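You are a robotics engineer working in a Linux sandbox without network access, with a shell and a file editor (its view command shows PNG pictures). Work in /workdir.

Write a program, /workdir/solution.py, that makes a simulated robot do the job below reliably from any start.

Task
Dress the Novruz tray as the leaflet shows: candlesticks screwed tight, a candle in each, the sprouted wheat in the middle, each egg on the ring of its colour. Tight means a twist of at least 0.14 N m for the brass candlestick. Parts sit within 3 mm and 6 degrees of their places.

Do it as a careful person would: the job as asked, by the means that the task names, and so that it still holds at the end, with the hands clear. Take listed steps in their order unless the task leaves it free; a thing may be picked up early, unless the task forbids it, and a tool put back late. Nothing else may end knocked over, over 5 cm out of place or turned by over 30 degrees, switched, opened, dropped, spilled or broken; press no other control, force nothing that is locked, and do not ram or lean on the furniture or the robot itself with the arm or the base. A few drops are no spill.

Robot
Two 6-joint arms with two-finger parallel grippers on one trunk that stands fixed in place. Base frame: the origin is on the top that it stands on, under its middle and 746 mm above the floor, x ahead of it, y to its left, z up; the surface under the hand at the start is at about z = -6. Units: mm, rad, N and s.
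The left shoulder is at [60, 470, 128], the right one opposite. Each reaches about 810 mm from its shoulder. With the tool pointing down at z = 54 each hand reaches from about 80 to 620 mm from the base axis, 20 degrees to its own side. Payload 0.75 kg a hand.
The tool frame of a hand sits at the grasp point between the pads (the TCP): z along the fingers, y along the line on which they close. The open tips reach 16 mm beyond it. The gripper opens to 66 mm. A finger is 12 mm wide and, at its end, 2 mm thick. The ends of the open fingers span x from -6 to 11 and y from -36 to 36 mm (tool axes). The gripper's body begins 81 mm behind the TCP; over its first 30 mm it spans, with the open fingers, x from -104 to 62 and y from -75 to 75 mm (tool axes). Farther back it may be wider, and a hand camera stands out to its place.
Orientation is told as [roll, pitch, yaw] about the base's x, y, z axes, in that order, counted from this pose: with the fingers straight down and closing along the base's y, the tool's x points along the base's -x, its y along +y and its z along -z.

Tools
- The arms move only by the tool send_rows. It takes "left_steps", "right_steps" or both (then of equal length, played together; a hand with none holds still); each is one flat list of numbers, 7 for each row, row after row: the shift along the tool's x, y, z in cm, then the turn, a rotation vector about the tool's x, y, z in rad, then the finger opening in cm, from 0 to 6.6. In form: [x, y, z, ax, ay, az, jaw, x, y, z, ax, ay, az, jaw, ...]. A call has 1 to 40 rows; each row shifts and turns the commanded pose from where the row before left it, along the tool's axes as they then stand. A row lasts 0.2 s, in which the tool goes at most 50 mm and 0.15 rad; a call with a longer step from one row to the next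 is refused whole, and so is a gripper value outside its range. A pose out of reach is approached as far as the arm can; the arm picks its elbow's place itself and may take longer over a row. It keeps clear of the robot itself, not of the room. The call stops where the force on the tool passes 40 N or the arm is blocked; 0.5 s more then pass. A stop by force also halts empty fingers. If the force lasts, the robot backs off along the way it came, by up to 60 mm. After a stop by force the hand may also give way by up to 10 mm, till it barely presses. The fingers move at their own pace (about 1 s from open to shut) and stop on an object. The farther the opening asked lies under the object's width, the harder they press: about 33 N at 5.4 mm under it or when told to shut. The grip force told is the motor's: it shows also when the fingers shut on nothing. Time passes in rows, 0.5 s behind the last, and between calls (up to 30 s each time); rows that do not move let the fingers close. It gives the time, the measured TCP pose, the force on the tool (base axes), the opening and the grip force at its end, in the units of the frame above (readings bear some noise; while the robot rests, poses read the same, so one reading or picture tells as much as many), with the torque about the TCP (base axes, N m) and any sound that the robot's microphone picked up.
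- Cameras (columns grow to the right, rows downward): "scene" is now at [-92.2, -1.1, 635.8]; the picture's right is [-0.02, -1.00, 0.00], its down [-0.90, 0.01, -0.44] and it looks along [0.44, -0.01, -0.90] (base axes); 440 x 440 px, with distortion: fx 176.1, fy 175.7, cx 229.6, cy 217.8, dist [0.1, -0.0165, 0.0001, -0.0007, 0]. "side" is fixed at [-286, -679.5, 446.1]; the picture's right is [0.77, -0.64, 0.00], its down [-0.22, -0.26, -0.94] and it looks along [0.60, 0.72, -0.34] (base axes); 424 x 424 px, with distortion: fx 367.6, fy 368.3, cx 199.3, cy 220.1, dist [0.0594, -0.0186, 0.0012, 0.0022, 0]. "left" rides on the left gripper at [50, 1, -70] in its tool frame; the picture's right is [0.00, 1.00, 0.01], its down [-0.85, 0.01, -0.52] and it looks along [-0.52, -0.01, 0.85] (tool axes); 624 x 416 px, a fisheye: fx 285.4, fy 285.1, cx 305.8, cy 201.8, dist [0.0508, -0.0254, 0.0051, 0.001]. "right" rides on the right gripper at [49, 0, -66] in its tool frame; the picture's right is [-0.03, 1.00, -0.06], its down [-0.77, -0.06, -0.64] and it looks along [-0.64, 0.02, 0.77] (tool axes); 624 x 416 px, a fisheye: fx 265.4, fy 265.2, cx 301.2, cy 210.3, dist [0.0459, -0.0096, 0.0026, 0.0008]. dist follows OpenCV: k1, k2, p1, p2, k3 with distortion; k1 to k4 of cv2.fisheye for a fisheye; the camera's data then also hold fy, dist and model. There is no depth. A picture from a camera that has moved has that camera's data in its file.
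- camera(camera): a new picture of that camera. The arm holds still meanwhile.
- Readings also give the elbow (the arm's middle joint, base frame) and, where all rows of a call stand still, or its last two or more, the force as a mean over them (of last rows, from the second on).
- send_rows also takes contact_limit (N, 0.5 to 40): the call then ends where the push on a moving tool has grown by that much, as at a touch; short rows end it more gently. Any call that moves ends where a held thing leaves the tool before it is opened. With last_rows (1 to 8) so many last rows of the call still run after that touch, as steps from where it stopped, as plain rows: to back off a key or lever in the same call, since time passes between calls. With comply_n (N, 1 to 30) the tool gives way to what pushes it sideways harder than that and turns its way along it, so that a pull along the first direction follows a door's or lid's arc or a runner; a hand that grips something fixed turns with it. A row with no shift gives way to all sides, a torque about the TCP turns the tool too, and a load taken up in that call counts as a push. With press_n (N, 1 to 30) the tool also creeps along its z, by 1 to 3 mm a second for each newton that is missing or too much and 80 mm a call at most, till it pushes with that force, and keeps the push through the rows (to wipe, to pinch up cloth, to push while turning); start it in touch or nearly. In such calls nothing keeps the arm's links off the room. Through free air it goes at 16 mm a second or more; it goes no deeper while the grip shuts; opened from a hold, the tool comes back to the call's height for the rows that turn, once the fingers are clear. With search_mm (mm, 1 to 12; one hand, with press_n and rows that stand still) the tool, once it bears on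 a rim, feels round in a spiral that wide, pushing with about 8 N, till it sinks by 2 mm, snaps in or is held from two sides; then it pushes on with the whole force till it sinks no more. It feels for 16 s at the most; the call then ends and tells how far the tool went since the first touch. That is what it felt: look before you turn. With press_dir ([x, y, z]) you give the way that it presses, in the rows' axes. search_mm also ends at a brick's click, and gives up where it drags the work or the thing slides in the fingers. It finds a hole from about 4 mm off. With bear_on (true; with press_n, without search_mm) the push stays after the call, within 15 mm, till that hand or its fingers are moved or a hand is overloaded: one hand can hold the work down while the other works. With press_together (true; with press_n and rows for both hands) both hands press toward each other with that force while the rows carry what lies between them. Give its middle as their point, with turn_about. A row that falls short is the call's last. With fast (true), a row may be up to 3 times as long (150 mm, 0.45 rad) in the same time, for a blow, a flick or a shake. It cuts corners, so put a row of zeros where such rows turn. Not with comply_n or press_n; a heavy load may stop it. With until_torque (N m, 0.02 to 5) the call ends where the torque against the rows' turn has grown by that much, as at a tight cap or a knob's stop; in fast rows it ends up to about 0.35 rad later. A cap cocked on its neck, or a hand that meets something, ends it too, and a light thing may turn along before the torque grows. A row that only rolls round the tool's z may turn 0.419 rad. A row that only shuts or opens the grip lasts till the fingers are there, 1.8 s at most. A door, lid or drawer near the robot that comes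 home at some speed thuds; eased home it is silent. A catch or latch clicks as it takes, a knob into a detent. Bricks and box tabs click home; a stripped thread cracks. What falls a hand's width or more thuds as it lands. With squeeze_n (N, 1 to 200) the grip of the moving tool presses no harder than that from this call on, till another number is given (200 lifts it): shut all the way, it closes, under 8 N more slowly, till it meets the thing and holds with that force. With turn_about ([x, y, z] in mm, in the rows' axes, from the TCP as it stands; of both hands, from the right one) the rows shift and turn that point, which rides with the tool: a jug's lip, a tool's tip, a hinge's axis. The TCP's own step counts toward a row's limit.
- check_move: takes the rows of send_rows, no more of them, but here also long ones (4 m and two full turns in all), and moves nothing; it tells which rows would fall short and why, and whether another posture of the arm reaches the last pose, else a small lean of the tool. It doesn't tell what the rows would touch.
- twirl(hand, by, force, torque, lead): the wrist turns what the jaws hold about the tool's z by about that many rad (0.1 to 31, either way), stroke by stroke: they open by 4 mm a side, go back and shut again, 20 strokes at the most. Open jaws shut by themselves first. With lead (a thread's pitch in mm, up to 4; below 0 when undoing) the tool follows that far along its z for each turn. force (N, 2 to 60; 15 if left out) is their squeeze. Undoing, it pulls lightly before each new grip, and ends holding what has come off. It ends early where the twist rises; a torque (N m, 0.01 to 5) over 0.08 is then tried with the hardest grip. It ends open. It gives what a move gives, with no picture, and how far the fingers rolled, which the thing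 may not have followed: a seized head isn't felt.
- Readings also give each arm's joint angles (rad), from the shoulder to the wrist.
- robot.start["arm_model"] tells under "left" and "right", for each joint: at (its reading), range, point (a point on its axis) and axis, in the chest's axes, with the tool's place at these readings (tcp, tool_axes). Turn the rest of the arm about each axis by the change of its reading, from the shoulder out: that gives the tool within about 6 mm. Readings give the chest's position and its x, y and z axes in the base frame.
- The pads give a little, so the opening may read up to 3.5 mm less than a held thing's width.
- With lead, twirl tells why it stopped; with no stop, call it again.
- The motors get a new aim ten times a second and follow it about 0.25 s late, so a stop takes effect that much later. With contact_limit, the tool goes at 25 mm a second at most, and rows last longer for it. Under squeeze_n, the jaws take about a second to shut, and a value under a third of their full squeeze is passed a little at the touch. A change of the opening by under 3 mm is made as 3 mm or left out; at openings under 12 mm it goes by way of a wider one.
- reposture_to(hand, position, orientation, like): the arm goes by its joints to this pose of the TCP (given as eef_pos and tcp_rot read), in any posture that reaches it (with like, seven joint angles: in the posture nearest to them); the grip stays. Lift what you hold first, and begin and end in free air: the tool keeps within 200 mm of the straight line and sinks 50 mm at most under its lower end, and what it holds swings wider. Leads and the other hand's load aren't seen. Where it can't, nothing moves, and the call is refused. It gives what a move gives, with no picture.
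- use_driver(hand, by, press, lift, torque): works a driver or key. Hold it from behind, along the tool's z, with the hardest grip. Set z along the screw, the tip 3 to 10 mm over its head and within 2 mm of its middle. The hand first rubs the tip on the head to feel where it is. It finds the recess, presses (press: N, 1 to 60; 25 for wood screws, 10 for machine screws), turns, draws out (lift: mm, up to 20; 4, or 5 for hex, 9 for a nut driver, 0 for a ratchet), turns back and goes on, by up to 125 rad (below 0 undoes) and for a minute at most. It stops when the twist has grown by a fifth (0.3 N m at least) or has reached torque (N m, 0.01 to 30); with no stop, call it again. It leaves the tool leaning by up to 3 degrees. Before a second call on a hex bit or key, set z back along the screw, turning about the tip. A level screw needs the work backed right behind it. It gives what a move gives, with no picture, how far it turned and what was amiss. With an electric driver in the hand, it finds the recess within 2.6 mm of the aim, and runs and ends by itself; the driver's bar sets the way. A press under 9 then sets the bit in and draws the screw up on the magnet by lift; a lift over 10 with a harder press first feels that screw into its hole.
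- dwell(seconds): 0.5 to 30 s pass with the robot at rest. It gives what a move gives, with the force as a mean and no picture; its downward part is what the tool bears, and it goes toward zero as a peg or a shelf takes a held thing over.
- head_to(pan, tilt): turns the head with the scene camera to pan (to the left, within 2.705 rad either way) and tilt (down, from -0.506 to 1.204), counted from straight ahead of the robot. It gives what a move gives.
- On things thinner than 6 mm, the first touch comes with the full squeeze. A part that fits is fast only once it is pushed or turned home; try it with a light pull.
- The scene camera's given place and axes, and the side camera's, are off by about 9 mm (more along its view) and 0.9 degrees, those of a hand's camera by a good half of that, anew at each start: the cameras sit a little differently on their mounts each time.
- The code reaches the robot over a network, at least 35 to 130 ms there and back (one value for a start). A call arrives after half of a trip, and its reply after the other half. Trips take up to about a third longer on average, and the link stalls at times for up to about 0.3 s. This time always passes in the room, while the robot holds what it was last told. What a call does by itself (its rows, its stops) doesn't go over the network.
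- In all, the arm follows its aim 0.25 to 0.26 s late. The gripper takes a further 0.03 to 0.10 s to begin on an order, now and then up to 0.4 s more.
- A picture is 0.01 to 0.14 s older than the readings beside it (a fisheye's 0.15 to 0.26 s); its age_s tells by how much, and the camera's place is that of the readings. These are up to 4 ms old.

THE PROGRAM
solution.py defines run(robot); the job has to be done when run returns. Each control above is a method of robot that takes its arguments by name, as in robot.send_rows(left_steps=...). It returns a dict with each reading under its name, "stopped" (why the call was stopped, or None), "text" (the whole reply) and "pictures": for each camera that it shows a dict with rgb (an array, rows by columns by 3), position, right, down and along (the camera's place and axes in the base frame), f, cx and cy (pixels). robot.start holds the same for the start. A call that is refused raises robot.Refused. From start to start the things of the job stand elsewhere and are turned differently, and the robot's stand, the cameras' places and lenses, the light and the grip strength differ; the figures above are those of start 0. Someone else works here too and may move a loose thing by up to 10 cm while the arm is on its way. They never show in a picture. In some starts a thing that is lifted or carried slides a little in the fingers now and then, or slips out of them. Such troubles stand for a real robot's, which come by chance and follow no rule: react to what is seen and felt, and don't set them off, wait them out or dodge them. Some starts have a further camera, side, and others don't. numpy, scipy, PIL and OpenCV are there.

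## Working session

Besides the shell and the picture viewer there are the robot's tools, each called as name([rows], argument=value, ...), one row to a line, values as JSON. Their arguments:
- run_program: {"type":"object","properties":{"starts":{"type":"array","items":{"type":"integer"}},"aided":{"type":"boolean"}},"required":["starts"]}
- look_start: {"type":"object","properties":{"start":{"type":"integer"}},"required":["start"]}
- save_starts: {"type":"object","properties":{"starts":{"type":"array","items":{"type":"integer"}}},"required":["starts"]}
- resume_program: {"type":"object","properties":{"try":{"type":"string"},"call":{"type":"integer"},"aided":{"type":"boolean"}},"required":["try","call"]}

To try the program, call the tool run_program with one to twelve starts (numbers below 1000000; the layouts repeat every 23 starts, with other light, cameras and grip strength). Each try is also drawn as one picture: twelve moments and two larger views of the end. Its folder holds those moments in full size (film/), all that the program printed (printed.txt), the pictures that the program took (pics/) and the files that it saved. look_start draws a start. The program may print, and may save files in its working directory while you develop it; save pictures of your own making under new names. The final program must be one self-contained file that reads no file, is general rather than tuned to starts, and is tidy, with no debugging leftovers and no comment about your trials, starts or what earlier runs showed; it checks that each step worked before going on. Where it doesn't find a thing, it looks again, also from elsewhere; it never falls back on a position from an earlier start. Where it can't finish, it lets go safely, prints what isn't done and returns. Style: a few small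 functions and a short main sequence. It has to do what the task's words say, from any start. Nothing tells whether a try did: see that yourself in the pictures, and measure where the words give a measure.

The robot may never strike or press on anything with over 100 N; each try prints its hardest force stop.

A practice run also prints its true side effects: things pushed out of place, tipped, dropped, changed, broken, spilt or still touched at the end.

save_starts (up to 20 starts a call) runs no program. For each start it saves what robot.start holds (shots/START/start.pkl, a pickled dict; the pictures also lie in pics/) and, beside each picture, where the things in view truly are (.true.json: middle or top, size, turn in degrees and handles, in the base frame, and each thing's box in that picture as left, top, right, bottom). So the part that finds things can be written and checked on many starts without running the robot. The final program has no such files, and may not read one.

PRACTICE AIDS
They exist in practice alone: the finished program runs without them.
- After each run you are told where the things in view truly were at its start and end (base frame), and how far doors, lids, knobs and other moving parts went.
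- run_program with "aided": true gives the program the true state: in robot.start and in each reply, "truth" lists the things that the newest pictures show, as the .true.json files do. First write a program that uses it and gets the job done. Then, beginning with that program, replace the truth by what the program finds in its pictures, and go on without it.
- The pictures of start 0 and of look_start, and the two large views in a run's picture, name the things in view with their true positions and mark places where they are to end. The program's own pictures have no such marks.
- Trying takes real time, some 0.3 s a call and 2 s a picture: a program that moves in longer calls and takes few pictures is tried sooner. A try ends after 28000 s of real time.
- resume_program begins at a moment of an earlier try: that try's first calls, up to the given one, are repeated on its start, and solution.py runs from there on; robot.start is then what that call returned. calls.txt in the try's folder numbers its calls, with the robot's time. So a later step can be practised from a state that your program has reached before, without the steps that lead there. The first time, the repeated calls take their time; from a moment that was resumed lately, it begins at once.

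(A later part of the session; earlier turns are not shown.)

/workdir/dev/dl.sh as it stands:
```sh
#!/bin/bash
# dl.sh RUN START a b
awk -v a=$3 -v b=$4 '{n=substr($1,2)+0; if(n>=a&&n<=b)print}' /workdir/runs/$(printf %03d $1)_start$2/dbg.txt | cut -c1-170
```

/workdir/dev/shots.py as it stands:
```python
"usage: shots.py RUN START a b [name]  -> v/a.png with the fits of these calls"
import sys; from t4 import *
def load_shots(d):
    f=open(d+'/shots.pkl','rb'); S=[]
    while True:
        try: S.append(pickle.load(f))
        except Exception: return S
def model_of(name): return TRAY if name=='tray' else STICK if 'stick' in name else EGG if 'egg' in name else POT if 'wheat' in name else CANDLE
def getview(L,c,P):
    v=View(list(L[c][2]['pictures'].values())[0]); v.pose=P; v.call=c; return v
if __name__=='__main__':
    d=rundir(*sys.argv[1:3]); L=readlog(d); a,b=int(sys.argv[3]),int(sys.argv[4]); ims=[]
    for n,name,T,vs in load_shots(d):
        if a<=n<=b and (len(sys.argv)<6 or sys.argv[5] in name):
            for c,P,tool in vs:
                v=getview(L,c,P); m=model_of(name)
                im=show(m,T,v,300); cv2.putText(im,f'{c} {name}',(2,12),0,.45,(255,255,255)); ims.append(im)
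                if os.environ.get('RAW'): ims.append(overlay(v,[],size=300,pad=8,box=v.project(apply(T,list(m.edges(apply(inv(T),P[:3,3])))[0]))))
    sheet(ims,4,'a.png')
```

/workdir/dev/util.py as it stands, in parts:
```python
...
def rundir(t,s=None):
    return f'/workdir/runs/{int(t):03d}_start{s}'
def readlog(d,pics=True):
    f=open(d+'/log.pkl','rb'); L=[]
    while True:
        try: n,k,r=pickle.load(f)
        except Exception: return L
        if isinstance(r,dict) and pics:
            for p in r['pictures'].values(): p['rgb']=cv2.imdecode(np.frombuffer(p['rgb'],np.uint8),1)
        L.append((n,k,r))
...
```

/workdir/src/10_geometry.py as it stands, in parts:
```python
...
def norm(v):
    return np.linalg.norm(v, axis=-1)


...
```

```bash
cd /workdir/dev; ./dl.sh 21 14 100 210 | grep -v settle | cut -c1-220 | head -60; ./dl.sh 21 20 60 136 | cut -c1-200 | grep -v settle
```

```text
[101 173s] find_tray [-0.3  0.5  0. ] [0.83, 0.83]
[101 173s] travel 0.0
[103 177s] travel 0.6
[106 180s] inspect candlestick [346.2  39.5  41.1] 0.62 0.71 <err -1.5 0.4 1.3 tilt 0>
[106 180s] tray [-0.4  0.1  0.7] 0.76
[106 180s] RESULT candlestick [ 0.2 -0.1  1.3] 0.62 <true 1.3 -0.5 1.0 tilt 0>
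[106 180s] travel 0.7
[107 185s] travel 1.0
[110 190s] tray [0.2 1.2 0. ] 0.91
[110 190s] tray [-0.  -0.   0.1] 0.91
[110 190s] stroke [0.1 0.1 5. ] 0.58 <err -1.3 0.6 0.4 tilt 0>
[112 194s] grip 0 27.6
[113 207s] roll 5.4 2.69 27.6 {}
[115 209s] grip 41.87 41.5
[118 219s] tray [ 0.2 -0.1  0. ] 0.83
[118 219s] tray [0.  0.  0.4] 0.91
[118 219s] stroke [0.1 0.2 3.8] 0.61 <err -1.3 0.8 1.4 tilt 0>
[120 222s] grip 0 28.2
[121 236s] roll 5.4 2.68 28.2 {}
[123 239s] grip 41.87 42.2
[127 249s] tray [-0.6  0.3  0. ] 0.88
[127 249s] tray [-0.  -0.   0.3] 0.92
[127 249s] stroke [0.  0.2 2.7] 0.58 <err -0.3 -0.3 1.3 tilt 0>
[129 252s] grip 0 28.2
[130 265s] roll 5.4 2.68 28.2 {}
[132 267s] grip 41.87 42.2
[135 276s] tray [-0.5  0.5  0. ] 0.91
[135 276s] tray [-0.  -0.   0.2] 0.94
[135 276s] stroke [0.1 0.2 1.7] 0.58 <err 0.7 -0.3 1.1 tilt 0>
[137 279s] grip 0 27.6
[138 292s] roll 5.4 2.68 27.6 {}
[140 295s] grip 41.87 41.5
[143 304s] tray [0.1 0.5 0. ] 0.89
[143 304s] tray [-0.  -0.   0.2] 0.92
[143 304s] stroke [0.1 0.2 0.5] 0.61 <err -1.0 0.7 1.1 tilt 0>
[145 307s] grip 0 27.6
[146 311s] roll 5.4 -1.49 27.6 {'stopped': 'stopped in row 10 (left hand): the torque grew by the amount asked; the commanded pose is now the measured one'}
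[148 313s] grip 41.87 41.5
[150 316s] tray [-0.4  0.4  0. ] 0.92
[150 316s] tray [-0.  -0.   0.1] 0.93
[150 316s] stroke [0.1 0.1 0.5] 0.55 <err 0.0 -0.3 0.8 tilt 0>
[154 322s] grip 0 28.2
[155 333s] roll 0.6 -2.11 28.2 {}
[157 336s] grip 41.87 42.2
[159 338s] tray [-0.3 -0.3  0. ] 0.87
[159 338s] tray [ 0.  -0.   0.3] 0.93
[159 338s] stroke [0.1 0.2 0.3] 0.59 <err 0.1 -0.3 0.9 tilt 0>
[163 344s] grip 0 27.6
[164 344s] roll 5.4 -2.67 27.9 {'stopped': 'stopped in row 2 (left hand): the torque grew by the amount asked; the commanded pose is now the measured one'}
[166 347s] grip 41.87 41.9
[168 348s] tray [ 0.5 -0.2  0. ] 0.94
[168 348s] tray [-0.  -0.   0.1] 0.93
[168 348s] stroke [0.1 0.2 0.3] 0.54 <err -0.0 -0.3 0.7 tilt 0>
[171 352s] grip 0 27.6
[172 365s] roll 0.6 -2.11 25.4 {}
[174 367s] grip 41.87 42.2
[176 369s] tray [-1.   3.6  0. ] 0.89
[176 369s] tray [-0.  -0.   0.2] 0.9
[176 369s] stroke [0.  0.1 0.3] 0.63 <err -1.1 -0.3 0.8 tilt 0>
[180 375s] grip 0 27.6
[60 91s] travel 0.0
[62 94s] travel 0.0
[64 96s] travel 0.0
[66 99s] travel 0.0
[68 101s] egg stand 0.87 [312.  230.1   1.9]
[68 101s] candle board 0.64 [ 368.5 -301.7    1.9]
[68 101s] leaflet 0.67 <?>
[68 101s] survey green egg [([197.0, 269.0, 14.0], 0.77), ([311.0, -415.0, 35.0], 0.33), ([320.0, -413.0, 35.0], 0.31)] <err -3.5 -0.9 -0.9 tilt 101>
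[68 101s] survey blue egg [([159.0, 196.0, 12.0], 0.86), ([161.0, 191.0, 19.0], 0.31), ([412.0, 410.0, 42.0], 0.25)] <err -1.2 -2.1 -2.5 tilt 101>
[68 101s] survey red egg [([462.0, 203.0, 15.0], 0.78), ([462.0, 203.0, 14.0], 0.43), ([377.0, 34.0, 34.0], 0.35)] <err -1.7 -0.7 -0.5 tilt 101>
[68 101s] survey yellow egg [([390.0, 302.0, 23.0], 0.97), ([390.0, 303.0, 25.0], 0.58), ([496.0, -472.0, 17.0], 0.31)] <err -2.6 -0.8 -0.9 tilt 85>
[68 101s] survey sprouted wheat [([315.0, -411.0, 54.0], 0.62), ([317.0, -394.0, 18.0], 0.15), ([203.0, 274.0, 50.0], 0.12)] <err 3.0 -0.7 1.4 tilt 0>
[68 101s] survey candle [([430.0, -293.0, 65.0], 0.8), ([416.0, -233.0, 65.0], 0.8), ([448.0, 209.0, 75.0], 0.34)] <err 1.8 0.6 -0.6 tilt 0>
[68 101s] survey candle [([416.0, -233.0, 65.0], 0.8), ([448.0, 209.0, 75.0], 0.34), ([527.0, 26.0, 57.0], 0.27)] <err 0.7 0.8 -0.3 tilt 0>
[68 101s] survey candlestick [([331.0, -317.0, 21.0], 0.61), ([456.0, -359.0, 21.0], 0.6), ([412.0, -575.0, 13.0], 0.36)] <err 2.4 -1.1 -1.9 tilt 81>
[68 101s] survey candlestick [([456.0, -359.0, 21.0], 0.6), ([412.0, -575.0, 13.0], 0.36), ([457.0, -370.0, 20.0], 0.33)] <err 2.4 1.7 -1.7 tilt 81>
[68 101s] CK
[68 101s] travel 0.0
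[70 135s] travel 0.01
[72 138s] inspect candlestick [ 329.4 -315.9   22.7] 81.02 0.7 <err 0.9 -0.2 -0.1 tilt 81>
[72 138s] plan candlestick right lean 117.0 pick 0.15 total 3.2 to [ 100.  -200.    13.8] 81.0
[72 138s] travel 1.86
[74 151s] hover [ 0.6 -1.3 -0.8] 0.18 0.68 <err 1.5 -1.5 -0.9 tilt 81>
[78 158s] grip 0 29.9
[80 160s] held [ 0.3  0.5 -2. ] 2.37 0.77 tilt 83.02 <err 2.6 -1.2 0.6 tilt 83>
[80 160s] carry 0.56 [ 2.   0.3  2.1 -0.7  1.1 -0.8]
[80 160s] travel 0.1
[82 163s] held [-0.3 -0.   0.7] 0.8 0.7 tilt 82.38 <err 2.1 -1.8 -0.6 tilt 82>
[82 163s]   rel [-3.3  3.1 24. ] <true -5.3 4.6 24.2 tilt 82>
[84 165s] held [ 0. -0. -0.] 0.16 0.68 tilt 81.56 <err 2.9 -1.6 0.0 tilt 81>
[84 165s]   rel [-1.5  1.1  9.3] <true -4.3 2.6 9.2 tilt 81>
[91 174s]   last <true -3.3 3.6 1.2 tilt 81>
[93 177s] grip 42.64 42.8
[94 179s] CK
[94 179s] travel 1.71
[96 182s] find_tray [ 0.2  0.6 -0. ] [0.86, 0.86]
[96 182s] travel 1.01
[99 186s] travel 0.0
[101 189s] inspect candlestick [  96.6 -205.9   14.1] 80.84 0.6 <err 1.8 -2.1 0.4 tilt 78>
[101 189s] plan candlestick right lean -45.0 pick 0.1 total 0.36 to 0 0.0
[101 189s] travel 1.0
[103 199s] hover [-1.6 -0.  -1.4] 0.66 0.64 <err 0.2 -2.1 -1.1 tilt 78>
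[108 207s] grip 0 28.2
[110 208s] held [ 1.5 -0.1  0.4] 0.92 0.6 tilt 81.26 <err 0.3 -3.1 -0.5 tilt 81>
[110 208s] carry 0.29 [ 1.1  0.8  1.2 -0.9  0.8  1.4]
[110 208s] travel 1.2
[112 212s] held [ 0.2  0.1 -0.8] 0.42 0.7 tilt 0.06 <err 0.4 0.0 0.5 tilt 0>
[112 212s] tray [ 0.2 -1.1 -0.2] 0.69
[112 212s]   rel [-3.1  1.2 21.3] <true -3.2 0.3 20.8 tilt 0>
[116 218s] held [-0.  -0.1 -0. ] 0.41 0.65 tilt 0.44 <err -0.1 -0.3 0.6 tilt 1>
[116 218s] tray [ 0.2 -1.3 -0.1] 0.7
[116 218s]   rel [ 0.6  2.1 15.3] <true 0.8 1.3 14.8 tilt 1>
[124 228s] held [0.1 0.1 0. ] 0.27 0.64 tilt 0.16 <err 0.0 -1.9 0.1 tilt 0>
[124 228s] tray [-0.2 -1.2 -0.1] 0.68
[124 228s]   rel [-0.3  0.  -0.1] <true -0.5 1.0 -0.2 tilt 0>
[125 230s]   last <true -0.5 1.0 -0.2 tilt 0>
[127 232s] grip 42.64 42.2
[128 234s] CK
[128 234s] travel 0.3
[131 238s] find_tray [-0.3 -0.3 -0. ] [0.85, 0.85]
[131 238s] travel 0.0
[133 241s] travel 0.3
[135 245s] inspect candlestick [439.2 -25.5  36.8] 0.57 0.75 <err 1.0 -1.4 0.1 tilt 0>
[135 245s] tray [ 0.5 -0.6 -0.1] 0.87
[135 245s] RESULT candlestick [-0.1 -0.2 -0.4] 0.57 <true -0.5 1.0 -0.2 tilt 0>
[135 245s] SETBACK candlestick there is no room to turn it
[135 245s] CK
[135 245s] travel 0.0
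```

```bash
cd /workdir/dev; cat > t42.py <<'E'
from ck import *
import sys
run=int(sys.argv[1])
for d in sorted(glob.glob(f'../runs/{run:03d}_*')):
    if len(sys.argv)>2 and d.split('start')[-1] not in sys.argv[2:]: continue
    L=readlog(d); print(d)
    def st(i,p):
        for j in range(i,len(L)):
            r=L[j][2]
            if isinstance(r,dict) and L[j][0]=='camera':
                s=[t for t in r['truth'] if 'candlestick' in t['name'] and 'size' in t]; tr=[t for t in r['truth'] if 'tray' in t['name']]
                if s and tr:
                    s=min(s,key=lambda t:norm(np.array(t['centre'])-p)); return s['yaw'],tr[0]['yaw'],s['centre'][2]
    for i,(n,kw,r) in enumerate(L):
        if n=='send_rows' and 'until_torque' in kw and (r['stopped'] or kw['until_torque']>0.1):
            side='left' if 'left_steps' in kw else 'right'; p=np.array(r[side+'_eef_pos']); pr=L[i-1][2]
            j=max(k for k in range(i) if L[k][0]=='camera')
            a,b=st(j,p),st(i,p)
            if not a or not b: continue
            print(' ',i,kw['until_torque'],'stop' if r['stopped'] else 'NONE','rolled %.0f'%np.degrees(r[side+'_joint angles'][6]-pr[side+'_joint angles'][6]),'stick rel %.0f tray %.0f'%((b[0]-a[0]-b[1]+a[1]+180)%360-180,b[1]-a[1]),'tq',pr[side+'_wrist_torque'][2],r[side+'_wrist_torque'][2],'grip',r[side+'_gripper_force'],r[side+'_finger_gap'])
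E
python3 t42.py 21
```

```text
../runs/021_start12
  153 0.07 stop rolled -24 stick rel -25 tray 0 tq 0.06 -0.26 grip 31.0 29.3
  163 0.21 stop rolled -9 stick rel -6 tray 0 tq 0.12 -0.2 grip 31.1 30.0
  272 0.07 stop rolled 303 stick rel 59 tray 0 tq -0.06 -0.27 grip 30.8 29.3
  285 0.21 stop rolled 19 stick rel -11 tray 0 tq 0.14 -0.15 grip 30.6 29.3
../runs/021_start13
  190 0.07 stop rolled 17 stick rel -13 tray 0 tq 0.13 -0.38 grip 33.0 29.7
  202 0.21 stop rolled 5 stick rel -2 tray 0 tq 0.07 -0.18 grip 32.5 29.0
  344 0.07 stop rolled 202 stick rel 157 tray 0 tq 0.01 -0.25 grip 32.8 29.7
  354 0.21 stop rolled 30 stick rel -12 tray 0 tq 0.26 0.03 grip 33.1 29.0
../runs/021_start14
  146 0.07 stop rolled -69 stick rel -66 tray 0 tq -0.13 -0.33 grip 24.2 27.6
  155 0.21 NONE rolled -34 stick rel -14 tray 0 tq 0.15 0.47 grip 24.1 28.2
  164 0.07 stop rolled -2 stick rel 0 tray 0 tq 0.0 -0.22 grip 24.2 27.9
  172 0.21 NONE rolled -34 stick rel 0 tray 0 tq 0.18 0.08 grip 24.0 25.4
  181 0.07 stop rolled -2 stick rel 0 tray 0 tq -0.07 -0.22 grip 23.7 27.9
  188 0.21 stop rolled -26 stick rel 0 tray 0 tq 0.05 -0.02 grip 24.1 27.6
  284 0.07 stop rolled 101 stick rel -89 tray -1 tq 0.06 -0.38 grip 23.8 27.6
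  293 0.21 stop rolled 21 stick rel -6 tray 0 tq 0.1 0.08 grip 23.9 27.6
../runs/021_start16
  163 0.07 stop rolled -295 stick rel 66 tray 0 tq 0.1 -0.18 grip 30.7 29.8
  172 0.21 stop rolled -1 stick rel 0 tray 0 tq 0.03 -0.04 grip 31.1 30.4
  283 0.07 stop rolled 270 stick rel 91 tray -1 tq 0.03 -0.29 grip 31.1 30.4
  295 0.21 stop rolled 14 stick rel -13 tray 0 tq -0.12 -0.07 grip 30.9 30.4
../runs/021_start17
  240 0.07 stop rolled -28 stick rel -25 tray 0 tq -0.13 -0.27 grip 31.3 25.4
  250 0.21 stop rolled -20 stick rel -17 tray 0 tq 0.06 0.0 grip 31.1 25.3
  340 0.07 stop rolled 39 stick rel -40 tray 0 tq 0.04 -0.2 grip 31.2 25.4
  352 0.21 stop rolled 12 stick rel -5 tray 0 tq -0.08 -0.29 grip 31.0 25.3
../runs/021_start18
  148 0.07 stop rolled -81 stick rel -80 tray 0 tq 0.11 -0.19 grip 25.2 29.3
  157 0.21 stop rolled -19 stick rel 0 tray 0 tq 0.02 0.08 grip 24.8 29.3
  247 0.07 stop rolled 83 stick rel -73 tray 0 tq 0.1 -0.34 grip 24.7 29.3
  258 0.21 stop rolled 8 stick rel -7 tray 0 tq -0.14 -0.23 grip 25.3 29.8
../runs/021_start20
../runs/021_start21
  153 0.07 stop rolled -264 stick rel 103 tray 0 tq 0.1 -0.4 grip 27.8 28.5
  163 0.21 stop rolled -6 stick rel -5 tray 0 tq 0.07 -0.21 grip 28.0 28.9
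  254 0.07 stop rolled 244 stick rel 116 tray -1 tq 0.08 -0.33 grip 27.9 28.5
  262 0.21 stop rolled 8 stick rel -4 tray 0 tq -0.04 -0.06 grip 28.0 28.5
```

```bash
cd /workdir/dev; cat > t43.py <<'E'
from ck import *
L=readlog(rundir(21,16))
for t in L[166][2]['truth']: print(t)
for i in (162,163,164,171,172,173): print(i,L[i][0],{k:v for k,v in L[i][1].items() if 'steps' not in k}); print(L[i][2]['text'][:900].split('truth')[0])
E
python3 t43.py; ls *.py; cat ../runs/021_start16/printed.txt | head -30; ls ../runs
```

```text
{'name': 'copper novruz tray', 'centre': [292.0, 99.0, 7.0], 'size': [290.0, 290.0, 21.0], 'yaw': -93.0, 'tilt': 0, 'foot_top_z': [-4.0, 18.0]}
{'name': 'green dyed egg', 'centre': [316.0, 426.0, 37.0], 'size': [47.0, 47.0, 60.0], 'yaw': -22.0, 'tilt': 0, 'foot_top_z': [7.0, 67.0]}
{'name': 'blue dyed egg', 'centre': [250.0, 262.0, 19.0], 'size': [47.0, 47.0, 60.0], 'yaw': -89.0, 'tilt': 101, 'foot_top_z': [-19.0, 57.0]}
{'name': 'yellow dyed egg', 'centre': [231.0, 413.0, 38.0], 'size': [47.0, 47.0, 60.0], 'yaw': -128.0, 'tilt': 0, 'foot_top_z': [8.0, 68.0]}
{'name': 'red dyed egg', 'centre': [430.0, 398.0, 18.0], 'size': [47.0, 47.0, 60.0], 'yaw': 20.0, 'tilt': 101, 'foot_top_z': [-16.0, 53.0]}
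{'name': 'red novruz candle', 'centre': [383.0, -121.0, 72.0], 'size': [21.0, 21.0, 135.0], 'yaw': -32.0, 'tilt': 0, 'foot_top_z': [5.0, 140.0]}
{'name': 'red novruz candle', 'centre': [385.0, -186.0, 72.0], 'size': [21.0, 21.0, 135.0], 'yaw': -56.0, 'tilt': 0, 'foot_top_z': [5.0, 140.0]}
{'name': 'pot of sprouted wheat', 'centre': [371.0, -275.0, 58.0], 'size': [60.0, 60.0, 107.0], 'yaw': -87.0, 'tilt': 0, 'foot_top_z': [5.0, 112.0]}
{'name': 'brass candlestick', 'centre': [297.0, 202.0, 38.0], 'size': [45.0, 45.0, 59.0], 'yaw': 104.0, 'tilt': 0, 'foot_top_z': [8.0, 67.0]}
{'name': 'brass candlestick', 'centre': [215.0, -91.0, 24.0], 'size': [45.0, 45.0, 59.0], 'yaw': 159.0, 'tilt': 65, 'foot_top_z': [-9.0, 57.0]}
{'name': 'egg stand', 'centre': [279.0, 377.0, 7.0], 'size': [182.0, 182.0, 21.0], 'yaw': -82.0, 'tilt': 0, 'foot_top_z': [-4.0, 18.0]}
{'name': 'yellow t-shirt', 'centre': [427.0, -435.0, 32.0], 'corners': [[369.0, -540.0, 3.0], [513.0, -469.0, 6.0], [488.0, -323.0, 0.0], [325.0, -412.0, 2.0]], 'top_z': 124.0, 'own_corners': [[427.0, -354.0, -2.0], [449.0, -429.0, -3.0], [329.0, -457.0, -3.0], [496.0, -371.0, -1.0]], 'lies_open': 0.17, 'neck': [379.0, -529.0, -2.0]}
{'name': 'leaflet', 'centre': [593.0, 168.0, 129.0], 'size': [420.0, 193.0, 265.0], 'yaw': -86.0, 'tilt': 0, 'foot_top_z': [-4.0, 261.0]}
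{'name': 'candle board', 'centre': [320.0, -182.0, 14.0], 'size': [204.0, 204.0, 36.0], 'yaw': -88.0, 'tilt': 0, 'foot_top_z': [-4.0, 33.0]}
{'name': 'spool of red ribbon', 'centre': [629.0, -488.0, 32.0], 'size': [64.0, 64.0, 71.0], 'yaw': -130.0, 'tilt': 0, 'foot_top_z': [-4.0, 67.0]}
{'name': 'blue jeans', 'centre': [366.0, 621.0, 30.0], 'corners': [[412.0, 522.0, 38.0], [532.0, 697.0, 21.0], [280.0, 716.0, -2.0], [250.0, 604.0, 6.0]], 'top_z': 93.0, 'own_corners': [[532.0, 684.0, 20.0], [386.0, 723.0, 22.0], [280.0, 716.0, -2.0], [339.0, 622.0, 3.0]], 'lies_open': 0.24, 'neck': [280.0, 632.0, -2.0]}
162 send_rows {'squeeze_n': 200}
time: 297.7
left_eef_pos: [294.0, 196.4, 67.8]
left_tcp_rot: [-0.002, 0.042, 1.852]
left_force: [-2.2, 3.6, 0.4]
left_mean force: [-2.68, 3.38, 0.39]
left_wrist_torque: [-0.01, -0.09, 0.1]
left_finger_gap: 29.4
left_gripper_force: 31.3
left_joint angles: [0.853, 0.115, 0.0, 1.986, 0.019, 1.0, 2.695]
left_elbow: [120.9, 400.0, 419.1]
right_eef_pos: [303.6, -482.3, 241.0]
right_tcp_rot: [-0.03, -0.03, 0.012]
right_force: [6.1, 0.3, 3.4]
right_mean force: [6.35, -0.14, 3.87]
right_wrist_torque: [0.07, 0.13, 0.07]
right_finger_gap: 43.7
right_gripper_force: 0.1
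right_joint angles: [-0.028, -0.401, 0.0, 1.927, -0.028, 1.585, -0.04]
right_elbow: [-1.9, -468.0, 426.9]
left joints allow a turn about the tool's z of: [5.76, -0.349]
chest position: [-0.1, -0.0, 128.1]
chest axes: [[1.0, 0.0, 0.0], [0.0, 1.0, 0.0], [0.0, 0.0, 1.0]]
head pan, tilt: [0.169, 1.107]
163 send_rows {'until_torque': 0.07}
time: 310.3
left_eef_pos: [296.0, 197.4, 67.1]
left_tcp_rot: [0.033, 0.019, 2.99]
left_force: [1.5, -0.1, 0.3]
left_wrist_torque: [-0.04, 0.05, -0.18]
left_finger_gap: 29.8
left_gripper_force: 30.7
left_joint angles: [0.85, 0.119, 0.0, 1.984, 0.014, 1.002, -2.45]
left_elbow: [121.9, 399.0, 419.0]
right_eef_pos: [303.7, -482.1, 241.0]
right_tcp_rot: [-0.028, -0.03, 0.012]
right_force: [3.1, 0.3, 2.3]
right_wrist_torque: [-0.06, 0.14, -0.03]
right_finger_gap: 43.7
right_gripper_force: 0.1
right_joint angles: [-0.028, -0.401, 0.0, 1.927, -0.026, 1.585, -0.04]
right_elbow: [-1.9, -468.0, 426.9]
left joints allow a turn about the tool's z of: [0.524, -5.411]
chest position: [-0.1, -0.0, 128.1]
chest axes: [[1.0, 0.0, 0.0], [0.0, 1.0, 0.0], [0.0, 0.0, 1.0]]
head pan, tilt: [0.169, 1.107]
stopped in row 39 (left hand): the torque grew by the amount asked; the commanded pose is now the measured 
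164 send_rows {}
time: 311.1
left_eef_pos: [296.0, 197.5, 67.2]
left_tcp_rot: [0.033, 0.019, 2.993]
left_force: [0.6, 0.9, -5.4]
left_wrist_torque: [0.08, 0.0, -0.2]
left_finger_gap: 29.4
left_gripper_force: 31.2
left_joint angles: [0.85, 0.119, 0.0, 1.984, 0.014, 1.002, -2.449]
left_elbow: [121.9, 399.0, 419.0]
right_eef_pos: [303.7, -482.0, 241.0]
right_tcp_rot: [-0.028, -0.03, 0.012]
right_force: [1.3, -0.1, 2.3]
right_wrist_torque: [-0.06, 0.12, -0.02]
right_finger_gap: 43.7
right_gripper_force: 0.1
right_joint angles: [-0.028, -0.401, 0.0, 1.929, -0.026, 1.585, -0.04]
right_elbow: [-1.9, -468.0, 426.9]
left joints allow a turn about the tool's z of: [0.524, -5.411]
chest position: [-0.1, -0.0, 128.1]
chest axes: [[1.0, 0.0, 0.0], [0.0, 1.0, 0.0], [0.0, 0.0, 1.0]]
head pan, tilt: [0.169, 1.107]
171 send_rows {'squeeze_n': 200}
time: 326.8
left_eef_pos: [293.4, 198.1, 67.3]
left_tcp_rot: [0.004, 0.04, 1.857]
left_force: [0.4, -1.2, -0.1]
left_mean force: [1.08, -2.17, 0.11]
left_wrist_torque: [-0.2, -0.09, 0.03]
left_finger_gap: 30.4
left_gripper_force: 31.2
left_joint angles: [0.85, 0.113, 0.0, 1.991, 0.024, 1.002, 2.693]
left_elbow: [121.0, 400.2, 419.0]
right_eef_pos: [303.7, -482.0, 241.0]
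right_tcp_rot: [-0.028, -0.03, 0.012]
right_force: [1.6, 1.9, 1.9]
right_mean force: [1.85, 0.58, 1.32]
right_wrist_torque: [-0.06, 0.1, -0.08]
right_finger_gap: 43.7
right_gripper_force: 0.2
right_joint angles: [-0.028, -0.401, 0.0, 1.929, -0.026, 1.585, -0.04]
right_elbow: [-1.9, -468.0, 426.9]
left joints allow a turn about the tool's z of: [5.76, -0.349]
chest position: [-0.1, -0.0, 128.1]
chest axes: [[1.0, 0.0, 0.0], [0.0, 1.0, 0.0], [0.0, 0.0, 1.0]]
head pan, tilt: [0.169, 1.107]
172 send_rows {'until_torque': 0.21}
time: 328.2
left_eef_pos: [293.3, 198.3, 67.3]
left_tcp_rot: [0.002, 0.04, 1.836]
left_force: [0.8, -0.5, 0.7]
left_wrist_torque: [0.18, 0.05, -0.04]
left_finger_gap: 30.4
left_gripper_force: 31.1
left_joint angles: [0.85, 0.113, 0.0, 1.991, 0.024, 1.002, 2.674]
left_elbow: [121.0, 400.2, 419.0]
right_eef_pos: [303.7, -482.0, 241.0]
right_tcp_rot: [-0.028, -0.03, 0.012]
right_force: [1.0, 0.0, 2.2]
right_wrist_torque: [-0.07, 0.1, -0.05]
right_finger_gap: 43.7
right_gripper_force: 0.1
right_joint angles: [-0.028, -0.401, 0.0, 1.929, -0.026, 1.585, -0.04]
right_elbow: [-1.9, -468.0, 426.9]
left joints allow a turn about the tool's z of: [5.585, -0.349]
chest position: [-0.1, -0.0, 128.1]
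chest axes: [[1.0, 0.0, 0.0], [0.0, 1.0, 0.0], [0.0, 0.0, 1.0]]
head pan, tilt: [0.169, 1.107]
stopped in row 4 (left hand): the torque grew by the amount asked; the commanded pose is now the measured one
173 send_rows {}
time: 329.0
left_eef_pos: [293.4, 198.4, 67.3]
left_tcp_rot: [0.005, 0.04, 1.836]
left_force: [1.6, -2.3, -3.0]
left_wrist_torque: [0.11, -0.35, 0.27]
left_finger_gap: 30.4
left_gripper_force: 30.6
left_joint angles: [0.848, 0.113, 0.0, 1.991, 0.026, 1.002, 2.669]
left_elbow: [121.0, 400.2, 419.0]
right_eef_pos: [303.7, -482.0, 241.0]
right_tcp_rot: [-0.028, -0.03, 0.012]
right_force: [1.5, 0.7, 2.1]
right_wrist_torque: [-0.06, 0.12, -0.06]
right_finger_gap: 43.7
right_gripper_force: 0.1
right_joint angles: [-0.028, -0.401, 0.0, 1.929, -0.026, 1.585, -0.04]
right_elbow: [-1.9, -468.0, 426.9]
left joints allow a turn about the tool's z of: [5.585, -0.349]
chest position: [-0.1, -0.0, 128.1]
chest axes: [[1.0, 0.0, 0.0], [0.0, 1.0, 0.0], [0.0, 0.0, 1.0]]
head pan, tilt: [0.169, 1.107]
base.py
cal1.py
cal2.py
cal3.py
cal4.py
calls.py
ck.py
design.py
ed.py
eggs.py
exp2.py
exp3.py
exp4.py
exp5.py
exp6.py
exp_cal.py
full.py
jumps.py
lay.py
lead.py
moved.py
multi.py
prof.py
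prof2.py
rec.py
replay.py
shots.py
sol.py
sum.py
t1.py
t10.py
t11.py
t12.py
t13.py
t14.py
t15.py
t16.py
t17.py
t18.py
t19.py
t2.py
t20.py
t21.py
t22.py
t23.py
t24.py
t25.py
t26.py
t27.py
t28.py
t29.py
t3.py
t30.py
t31.py
t32.py
t33.py
t34.py
t35.py
t36.py
t37.py
t38.py
t39.py
t4.py
t40.py
t41.py
t42.py
t43.py
t5.py
t6.py
t7.py
t8.py
t9.py
util.py
vis.py
003_start0
004_start0
004_start1
004_start2
004_start3
005_start0
005_start18
005_start22
005_start4
006_start4
007_start11
007_start15
008_start11
008_start15
008_start16
008_start18
008_start19
008_start4
008_start8
008_start9
010_start15
011_start15
011_start4
012_start0
012_start15
013_start15
014_start15
015_start15
016_start15
017_start15
018_start0
018_start15
018_start19
018_start22
018_start4
018_start9
019_start1
019_start11
019_start2
019_start3
019_start5
019_start6
019_start7
019_start8
020_start12
020_start13
020_start14
020_start16
020_start17
020_start18
020_start20
020_start21
021_start12
021_start13
021_start14
021_start16
021_start17
021_start18
021_start20
021_start21
```

```bash
cd /workdir/dev; cat > t44.py <<'E'
from ck import *
import sys
for run in map(int,sys.argv[1:]):
  for d in sorted(glob.glob(f'../runs/{run:03d}_*')):
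    L=readlog(d)
    def st(i,p):
        for j in range(i,len(L)):
            r=L[j][2]
            if isinstance(r,dict) and L[j][0]=='camera':
                s=[t for t in r['truth'] if 'candlestick' in t['name'] and 'size' in t]; tr=[t for t in r['truth'] if 'tray' in t['name']]
                if s and tr:
                    s=min(s,key=lambda t:norm(np.array(t['centre'])-p)); return s['yaw']-tr[0]['yaw'],tr[0]['size'][0]
    tot,lastp,out=0,None,''
    for i,(n,kw,r) in enumerate(L):
        if n=='send_rows' and 'until_torque' in kw:
            side='left' if 'left_steps' in kw else 'right'; p=np.array(r[side+'_eef_pos']); pr=L[i-1][2]
            j=max(k for k in range(i) if L[k][0]=='camera')
            a,b=st(j,p),st(i,p)
            if not a or not b: continue
            if lastp is None or norm(p-lastp)>50: tot=0; out+=f'\n{d[-11:]} size {a[1]:.0f} grip {r[side+"_gripper_force"]:.0f} start {a[0]%360:.0f}:'
            lastp=p
            rolled=abs(np.degrees(r[side+'_joint angles'][6]-pr[side+'_joint angles'][6]))
            t=-(b[0]-a[0]); t=rolled+(t-rolled+180)%360-180; tot+=t
            if r['stopped'] or kw['until_torque']>0.1: out+=f' {"F" if kw["until_torque"]<0.1 else "S"}{"" if r["stopped"] else "!"}{tot:.0f}(slip {rolled-t:.0f})'
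    print(out,end='')
E
python3 t44.py 18 19 21
```

```text
/018_start0 size 283 grip 32 start 320: F1294(slip 6) S1298(slip 9)
/018_start0 size 283 grip 33 start 82: F1292(slip -1) S1301(slip -0)
018_start15 size 257 grip 33 start 291: F1090(slip -1) F1099(slip -4) S!1101(slip 32) F1101(slip 1) S1101(slip 3)
018_start15 size 257 grip 33 start 207: F1084(slip -2) S1102(slip 9)
018_start19 size 256 grip 27 start 329: F1079(slip -3) S1084(slip 9)
018_start19 size 256 grip 27 start 252: F1068(slip 12) S1074(slip 12)
018_start22 size 264 grip 27 start 52: F1107(slip 8) S1123(slip 13)
018_start22 size 264 grip 27 start 336: F1108(slip 5) S1124(slip 13)
/018_start4 size 255 grip 27 start 206: F885(slip 1) F889(slip 15) S897(slip 20)
/018_start4 size 255 grip 28 start 45: F879(slip 1) F897(slip 10) F897(slip 2) S897(slip 3)
/018_start9 size 284 grip 33 start 112: F928(slip -0) S930(slip 5)
/018_start9 size 284 grip 33 start 132: F901(slip 0) S914(slip 1)
/019_start1 size 258 grip 31 start 341: F923(slip 2) S923(slip 5)
/019_start1 size 258 grip 30 start 298: F909(slip 10) S909(slip 11)
019_start11 size 278 grip 31 start 7: F947(slip -2) S958(slip 19)
019_start11 size 278 grip 31 start 287: F935(slip 2) S949(slip 1)
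/019_start2 size 262 grip 33 start 161: F996(slip 5) S1015(slip 1)
/019_start2 size 262 grip 33 start 102: F1002(slip 6) S!1015(slip 21) F1014(slip 7) S1014(slip 8)
/019_start3 size 287 grip 22 start 147: F1123(slip 12) S1135(slip 18)
/019_start3 size 287 grip 22 start 132: F1109(slip 4) S1124(slip 9)
/019_start5 size 290 grip 32 start 207: F1035(slip -3) S1043(slip 9)
/019_start5 size 290 grip 32 start 344: F1030(slip 6) S1044(slip 1)
/019_start6 size 291 grip 33 start 159: F1198(slip -4) S1210(slip 2)
/019_start6 size 291 grip 33 start 312: F1169(slip 1) S1169(slip 1)
/019_start7 size 255 grip 27 start 20: F1185(slip -0) S1185(slip 16)
/019_start7 size 255 grip 27 start 306: F1170(slip 1) S1170(slip 10)
/019_start8 size 271 grip 32 start 333: F881(slip -3) S888(slip 17)
/019_start8 size 271 grip 33 start 258: F890(slip 17) S890(slip 4)
021_start12 size 288 grip 31 start 214: F951(slip -1) S957(slip 3)
021_start12 size 288 grip 31 start 178: F920(slip 2) S931(slip 8)
021_start13 size 284 grip 33 start 116: F1244(slip 4) S1246(slip 3)
021_start13 size 284 grip 33 start 162: F1234(slip -1) S1246(slip 18)
021_start14 size 269 grip 24 start 113: F1300(slip 3) S!1314(slip 20) F1314(slip 2) S!1314(slip 34) F1314(slip 2) S1314(slip 26)
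021_start14 size 269 grip 25 start 288: F1308(slip 12) S1314(slip 15)
021_start16 size 290 grip 31 start 28: F911(slip 1) S911(slip 1)
021_start16 size 290 grip 31 start 265: F884(slip 1) S897(slip 1)
021_start17 size 250 grip 31 start 170: F1254(slip 3) S1271(slip 3)
021_start17 size 250 grip 31 start 265: F1267(slip -1) S1272(slip 7)
021_start18 size 286 grip 25 start 241: F1004(slip 1) S1004(slip 19)
021_start18 size 286 grip 25 start 266: F998(slip 10) S1005(slip 1)
021_start21 size 280 grip 28 start 346: F1183(slip 7) S1188(slip 1)
021_start21 size 280 grip 28 start 50: F1169(slip -0) S1173(slip 4)
```

```bash
cd /workdir/dev; ./dl.sh 21 14 305 545 | grep -v -e settle -e travel | cut -c1-170 | head -90
```

```text
[309 656s] inspect sprouted wheat [ 427.7 -358.3   57.1] 0.1 0.59 <err -1.3 -0.5 3.0 tilt 0>
[309 656s] plan sprouted wheat right lean -18.0 pick 0.07 total 0.1 to 0 0.0
[311 665s] hover [ 0.5  1.6 -4. ] 0.83 0.5 <err -0.9 1.2 -1.0 tilt 0>
[315 671s] grip 0 55.2
[317 673s] held [-0.7  0.1 -2.7] 0.76 0.4 tilt 1.76 <err -1.9 1.1 0.6 tilt 1>
[317 673s] carry 0.04 [ 0.9  0.6  1.4  0.2  0.8 -0.3]
[320 678s] held [ 0.1  0.1 -0.1] 0.76 0.44 tilt 0.79 <err -0.3 0.8 0.3 tilt 1>
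[320 678s] tray [-0.7 -0.2  0.1] 0.78
[320 678s]   rel [-2.1  1.4 28.2] <true -2.0 -0.0 28.4 tilt 1>
[323 680s] held [ 0.2 -0.1 -0.5] 0.32 0.41 tilt 0.02 <err -0.1 0.9 0.3 tilt 1>
[323 680s] tray [-1.  -0.3 -0.1] 0.79
[323 680s]   rel [-0.2 -0.8 18.5] <true -1.0 -2.0 18.4 tilt 1>
[330 688s] held [ 1.6  0.2 -0.3] 1.02 0.4 tilt 1.59 <err -0.5 -0.2 0.1 tilt 3>
[330 688s] tray [-0.9 -0.6 -0. ] 0.69
[330 688s]   rel [0.3 0.4 7.2] <true -1.0 -1.0 7.4 tilt 3>
[332 694s] held [ 0.5  0.1 -0.8] 1.18 0.43 tilt 2.82 <err -0.9 0.1 0.4 tilt 4>
[332 694s] tray [-1.1 -0.3  0.1] 0.73
[332 694s]   rel [0.5 0.4 7.4] <true -1.0 -2.0 7.4 tilt 4>
[336 698s] held [0.8 0.2 0.8] 1.6 0.5 tilt 1.44 <err -1.8 -1.0 1.8 tilt 1>
[336 698s] tray [-1.  -0.5  0.1] 0.78
[336 698s]   rel [-0.1 -0.6 16.8] <true -0.0 -1.0 15.4 tilt 1>
[341 704s] held [ 1.2  0.1 -0.7] 1.6 0.5 tilt 1.79 <err -1.3 0.2 1.6 tilt 4>
[341 704s] tray [-1.  -0.3  0.1] 0.72
[341 704s]   rel [-0.3 -0.   8.6] <true -0.0 -2.0 7.4 tilt 4>
[344 711s] held [ 0.4 -0.5  1.5] 1.29 0.51 tilt 3.28 <err -0.6 0.5 0.2 tilt 5>
[344 711s] tray [-1.1 -0.4  0.2] 0.73
[344 711s]   rel [0.5 0.6 6.1] <true -1.0 -3.0 6.4 tilt 5>
[348 716s] held [ 0.6  0.5 -2.7] 0.23 0.35 tilt 0.12 <err -1.1 -0.6 6.4 tilt 2>
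[348 716s] tray [-1.2 -0.5  0.3] 0.83
[348 716s]   rel [-0.9 -1.2 21.2] <true -1.0 -1.0 15.4 tilt 2>
[356 725s] held [ 1.3 -0.3  0.4] 1.68 0.42 tilt 2.05 <err 0.1 3.2 4.8 tilt 10>
[356 725s] tray [-1.3 -0.4  0. ] 0.79
[356 725s]   rel [-3.1 -4.3  7.8] <true -3.0 -7.0 3.4 tilt 10>
[358 732s] held [ 0.1 -0.6 -0.8] 1.23 0.35 tilt 2.88 <err 1.4 2.3 5.0 tilt 10>
[358 732s] tray [-1.3 -0.3 -0.1] 0.77
[358 732s]   rel [-3.7 -4.3  8.2] <true -4.0 -6.0 3.4 tilt 10>
[363 737s] held [ 0.5  0.  -0.3] 0.21 0.32 tilt 0.43 <err 0.6 1.6 7.1 tilt 12>
[363 737s] tray [-1.1 -0.5  0.1] 0.81
[363 737s]   rel [ 0.1 -1.  19.1] <true -2.0 -3.0 12.4 tilt 12>
[369 744s] held [-0.5  0.2  2.1] 1.08 0.3 tilt 0.67 <err -0.0 1.9 2.9 tilt 9>
[369 744s] tray [-0.9  0.2 -0.3] 0.71
[369 744s]   rel [ 1.2  1.2 11.3] <true -0.0 -0.0 8.4 tilt 9>
[371 751s] held [ 0.5  0.1 -0.6] 0.25 0.39 tilt 0.51 <err -0.2 1.3 3.9 tilt 10>
[371 751s] tray [-1.1 -0.5 -0. ] 0.72
[371 751s]   rel [ 1.3  2.  11. ] <true -0.0 -0.0 7.4 tilt 10>
[376 757s] held [-0.  -0.3 -2.2] 0.34 0.38 tilt 0.65 <err 0.6 1.3 4.6 tilt 10>
[376 757s] tray [0.1 0.4 0.8] 0.81
[376 757s]   rel [-0.4 -0.5 20.9] <true -1.0 -2.0 17.4 tilt 10>
[383 766s] held [ 0.2  0.1 -0.6] 0.27 0.39 tilt 1.0 <err -0.6 0.8 4.3 tilt 10>
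[383 766s] tray [-1.  -0.4 -0. ] 0.71
[383 766s]   rel [ 2.   2.7 12.4] <true 1.0 1.0 8.4 tilt 10>
[386 773s] held [-0.4  0.   0.9] 0.47 0.38 tilt 1.29 <err 0.2 1.5 3.9 tilt 10>
[386 773s] tray [-1.1 -0.5  0.2] 0.73
[386 773s]   rel [ 3.   4.9 11.8] <true 1.0 2.0 8.4 tilt 10>
[389 776s] held [-0.6 -0.2 -1.9] 0.1 0.41 tilt 0.37 <err -0.3 1.9 3.5 tilt 9>
[389 776s] tray [-0.9 -1.2  0.2] 0.77
[389 776s]   rel [-1.6 -0.2 20.4] <true -2.0 -3.0 17.4 tilt 9>
[398 788s] held [ 0.3 -0.1 -1.6] 0.15 0.36 tilt 0.17 <err -0.1 1.3 4.3 tilt 9>
[398 788s] tray [-1.2 -0.2  0.1] 0.77
[398 788s]   rel [-1.1 -1.5 11.3] <true -2.0 -3.0 7.4 tilt 9>
[401 794s] held [1.1 0.3 3.9] 0.65 0.51 tilt 1.25 <err -0.6 0.6 0.5 tilt 7>
[401 794s] tray [-1.  -0.6  0.2] 0.75
[401 794s]   rel [-0.3  0.2  7.4] <true -1.0 -2.0 7.4 tilt 7>
[402 796s] SETBACK sprouted wheat it does not go into its seat
[403 798s] grip 0 55.2
[403 798s] carry 0.02 [ 1.4  0.6  1.4 -0.   0.9  0. ]
[406 800s] held [ 1.9  0.8 -3.3] 28.76 0.44 tilt 28.82 <err -2.5 -1.9 5.0 tilt 6>
[406 800s]   rel [ 6.8 19.4 36.4] <true -1.9 0.1 25.5 tilt 6>
[406 800s] carry 1.05 [1.3 0.9 1.  0.2 1.5 0.1]
[410 806s] held [ 0.9 -0.6 -0.2] 0.53 0.84 tilt 0.66 <err -1.3 -0.7 5.8 tilt 23>
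[410 806s]   rel [ 1.  1. 11.] <true 2.1 1.1 5.5 tilt 23>
[417 817s]   last <true -0.9 -9.9 0.5 tilt 2>
[419 820s] grip 66 65.7
[420 821s] CK
[422 824s] find_tray [-0.3 -0.2 -0. ] [0.89, 0.89]
[427 830s] inspect sprouted wheat [141.3  -2.9  56.8] 13.04 0.3 <err 4.5 7.1 10.6 tilt 0>
[431 838s] inspect sprouted wheat [294.7 100.3  21.8] 89.94 0.41 <err 157.9 110.3 -24.3 tilt 0>
[437 851s] inspect sprouted wheat [282.6 105.4  57.4] 0.75 0.19 <err 145.8 115.4 11.3 tilt 0>
[442 867s] inspect sprouted wheat [ 421.1 -356.9   50. ] 26.62 0.0 <err 284.3 -346.9 3.9 tilt 0>
[447 880s] inspect sprouted wheat [136.8  -9.3  48.3] 1.22 0.51 <err 0.0 0.8 2.1 tilt 0>
[452 890s] inspect sprouted wheat [240.9 117.9  43.1] 89.46 0.49 <err 104.2 127.9 -3.0 tilt 0>
[457 898s] inspect sprouted wheat [271.8 110.3  56.3] 0.07 0.19 <err 135.0 120.3 10.2 tilt 0>
[487 939s] egg stand 0.76 [308.9 229.3   5. ]
[487 939s] candle board 0.71 [ 377.5 -307.     5. ]
[491 953s] inspect sprouted wheat [32.2 15.  34. ] 93.44 0.44 <err -104.6 25.1 -12.1 tilt 0>
[496 962s] inspect sprouted wheat [146.6 -39.9  24.4] 90.99 0.36 <err 9.8 -29.8 -21.7 tilt 0>
[500 969s] inspect sprouted wheat [136.4  -8.6  48.3] 2.95 0.63 <err -0.4 1.4 2.1 tilt 0>
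[500 969s] plan sprouted wheat left lean -18.0 pick 0.03 total 0.06 to 0 0.0
[503 982s] hover [-0.2 -2.8 -2.9] 1.98 0.57 <err -0.6 -1.4 -0.8 tilt 0>
[507 988s] grip 0 54.6
```

```bash
cd /workdir/dev; cat shots.py multi.py; python3 multi.py 21:14:323 21:14:330 21:14:348 21:14:369 21:14:406 21:14:410 21:14:427 21:14:447
```

```text
"usage: shots.py RUN START a b [name]  -> v/a.png with the fits of these calls"
import sys; from t4 import *
def load_shots(d):
    f=open(d+'/shots.pkl','rb'); S=[]
    while True:
        try: S.append(pickle.load(f))
        except Exception: return S
def model_of(name): return TRAY if name=='tray' else STICK if 'stick' in name else EGG if 'egg' in name else POT if 'wheat' in name else CANDLE
def getview(L,c,P):
    v=View(list(L[c][2]['pictures'].values())[0]); v.pose=P; v.call=c; return v
if __name__=='__main__':
    d=rundir(*sys.argv[1:3]); L=readlog(d); a,b=int(sys.argv[3]),int(sys.argv[4]); ims=[]
    for n,name,T,vs in load_shots(d):
        if a<=n<=b and (len(sys.argv)<6 or sys.argv[5] in name):
            for c,P,tool in vs:
                v=getview(L,c,P); m=model_of(name)
                im=show(m,T,v,300); cv2.putText(im,f'{c} {name}',(2,12),0,.45,(255,255,255)); ims.append(im)
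                if os.environ.get('RAW'): ims.append(overlay(v,[],size=300,pad=8,box=v.project(apply(T,list(m.edges(apply(inv(T),P[:3,3])))[0]))))
    sheet(ims,4,'a.png')
"usage: multi.py RUN:START:call ...  -> whole pictures with all fits of these calls"
import sys; from shots import *
ims=[]; cache={}
for spec in sys.argv[1:]:
    run,s,call=spec.split(':'); call=int(call); d=rundir(run,s)
    if d not in cache: cache={d:(readlog(d),load_shots(d))}
    L,S=cache[d]
    while L[call][0]!='camera': call-=1
    items=[]; v=getview(L,call,np.eye(4))
    for n,name,T,vs in S:
        for c,P,tool in vs:
            if c==call and not os.environ.get('RAW'):
                v.pose=P; p,_,_=model_of(name).edges(apply(inv(T),P[:3,3])); uv=v.project(apply(T,p))[::int(os.environ.get('N',2))]
                items.append((uv,(0,255,255) if name=='tray' else (255,0,255)))
    im=overlay(v,items,zoom=1,pad=0,box=[(0,0),(624,416)]); cv2.putText(im,f'{s}:{call}',(2,14),0,.5,(255,255,255)); ims.append(im)
sheet(ims,3 if len(ims)>4 else 2,'a.png')
```

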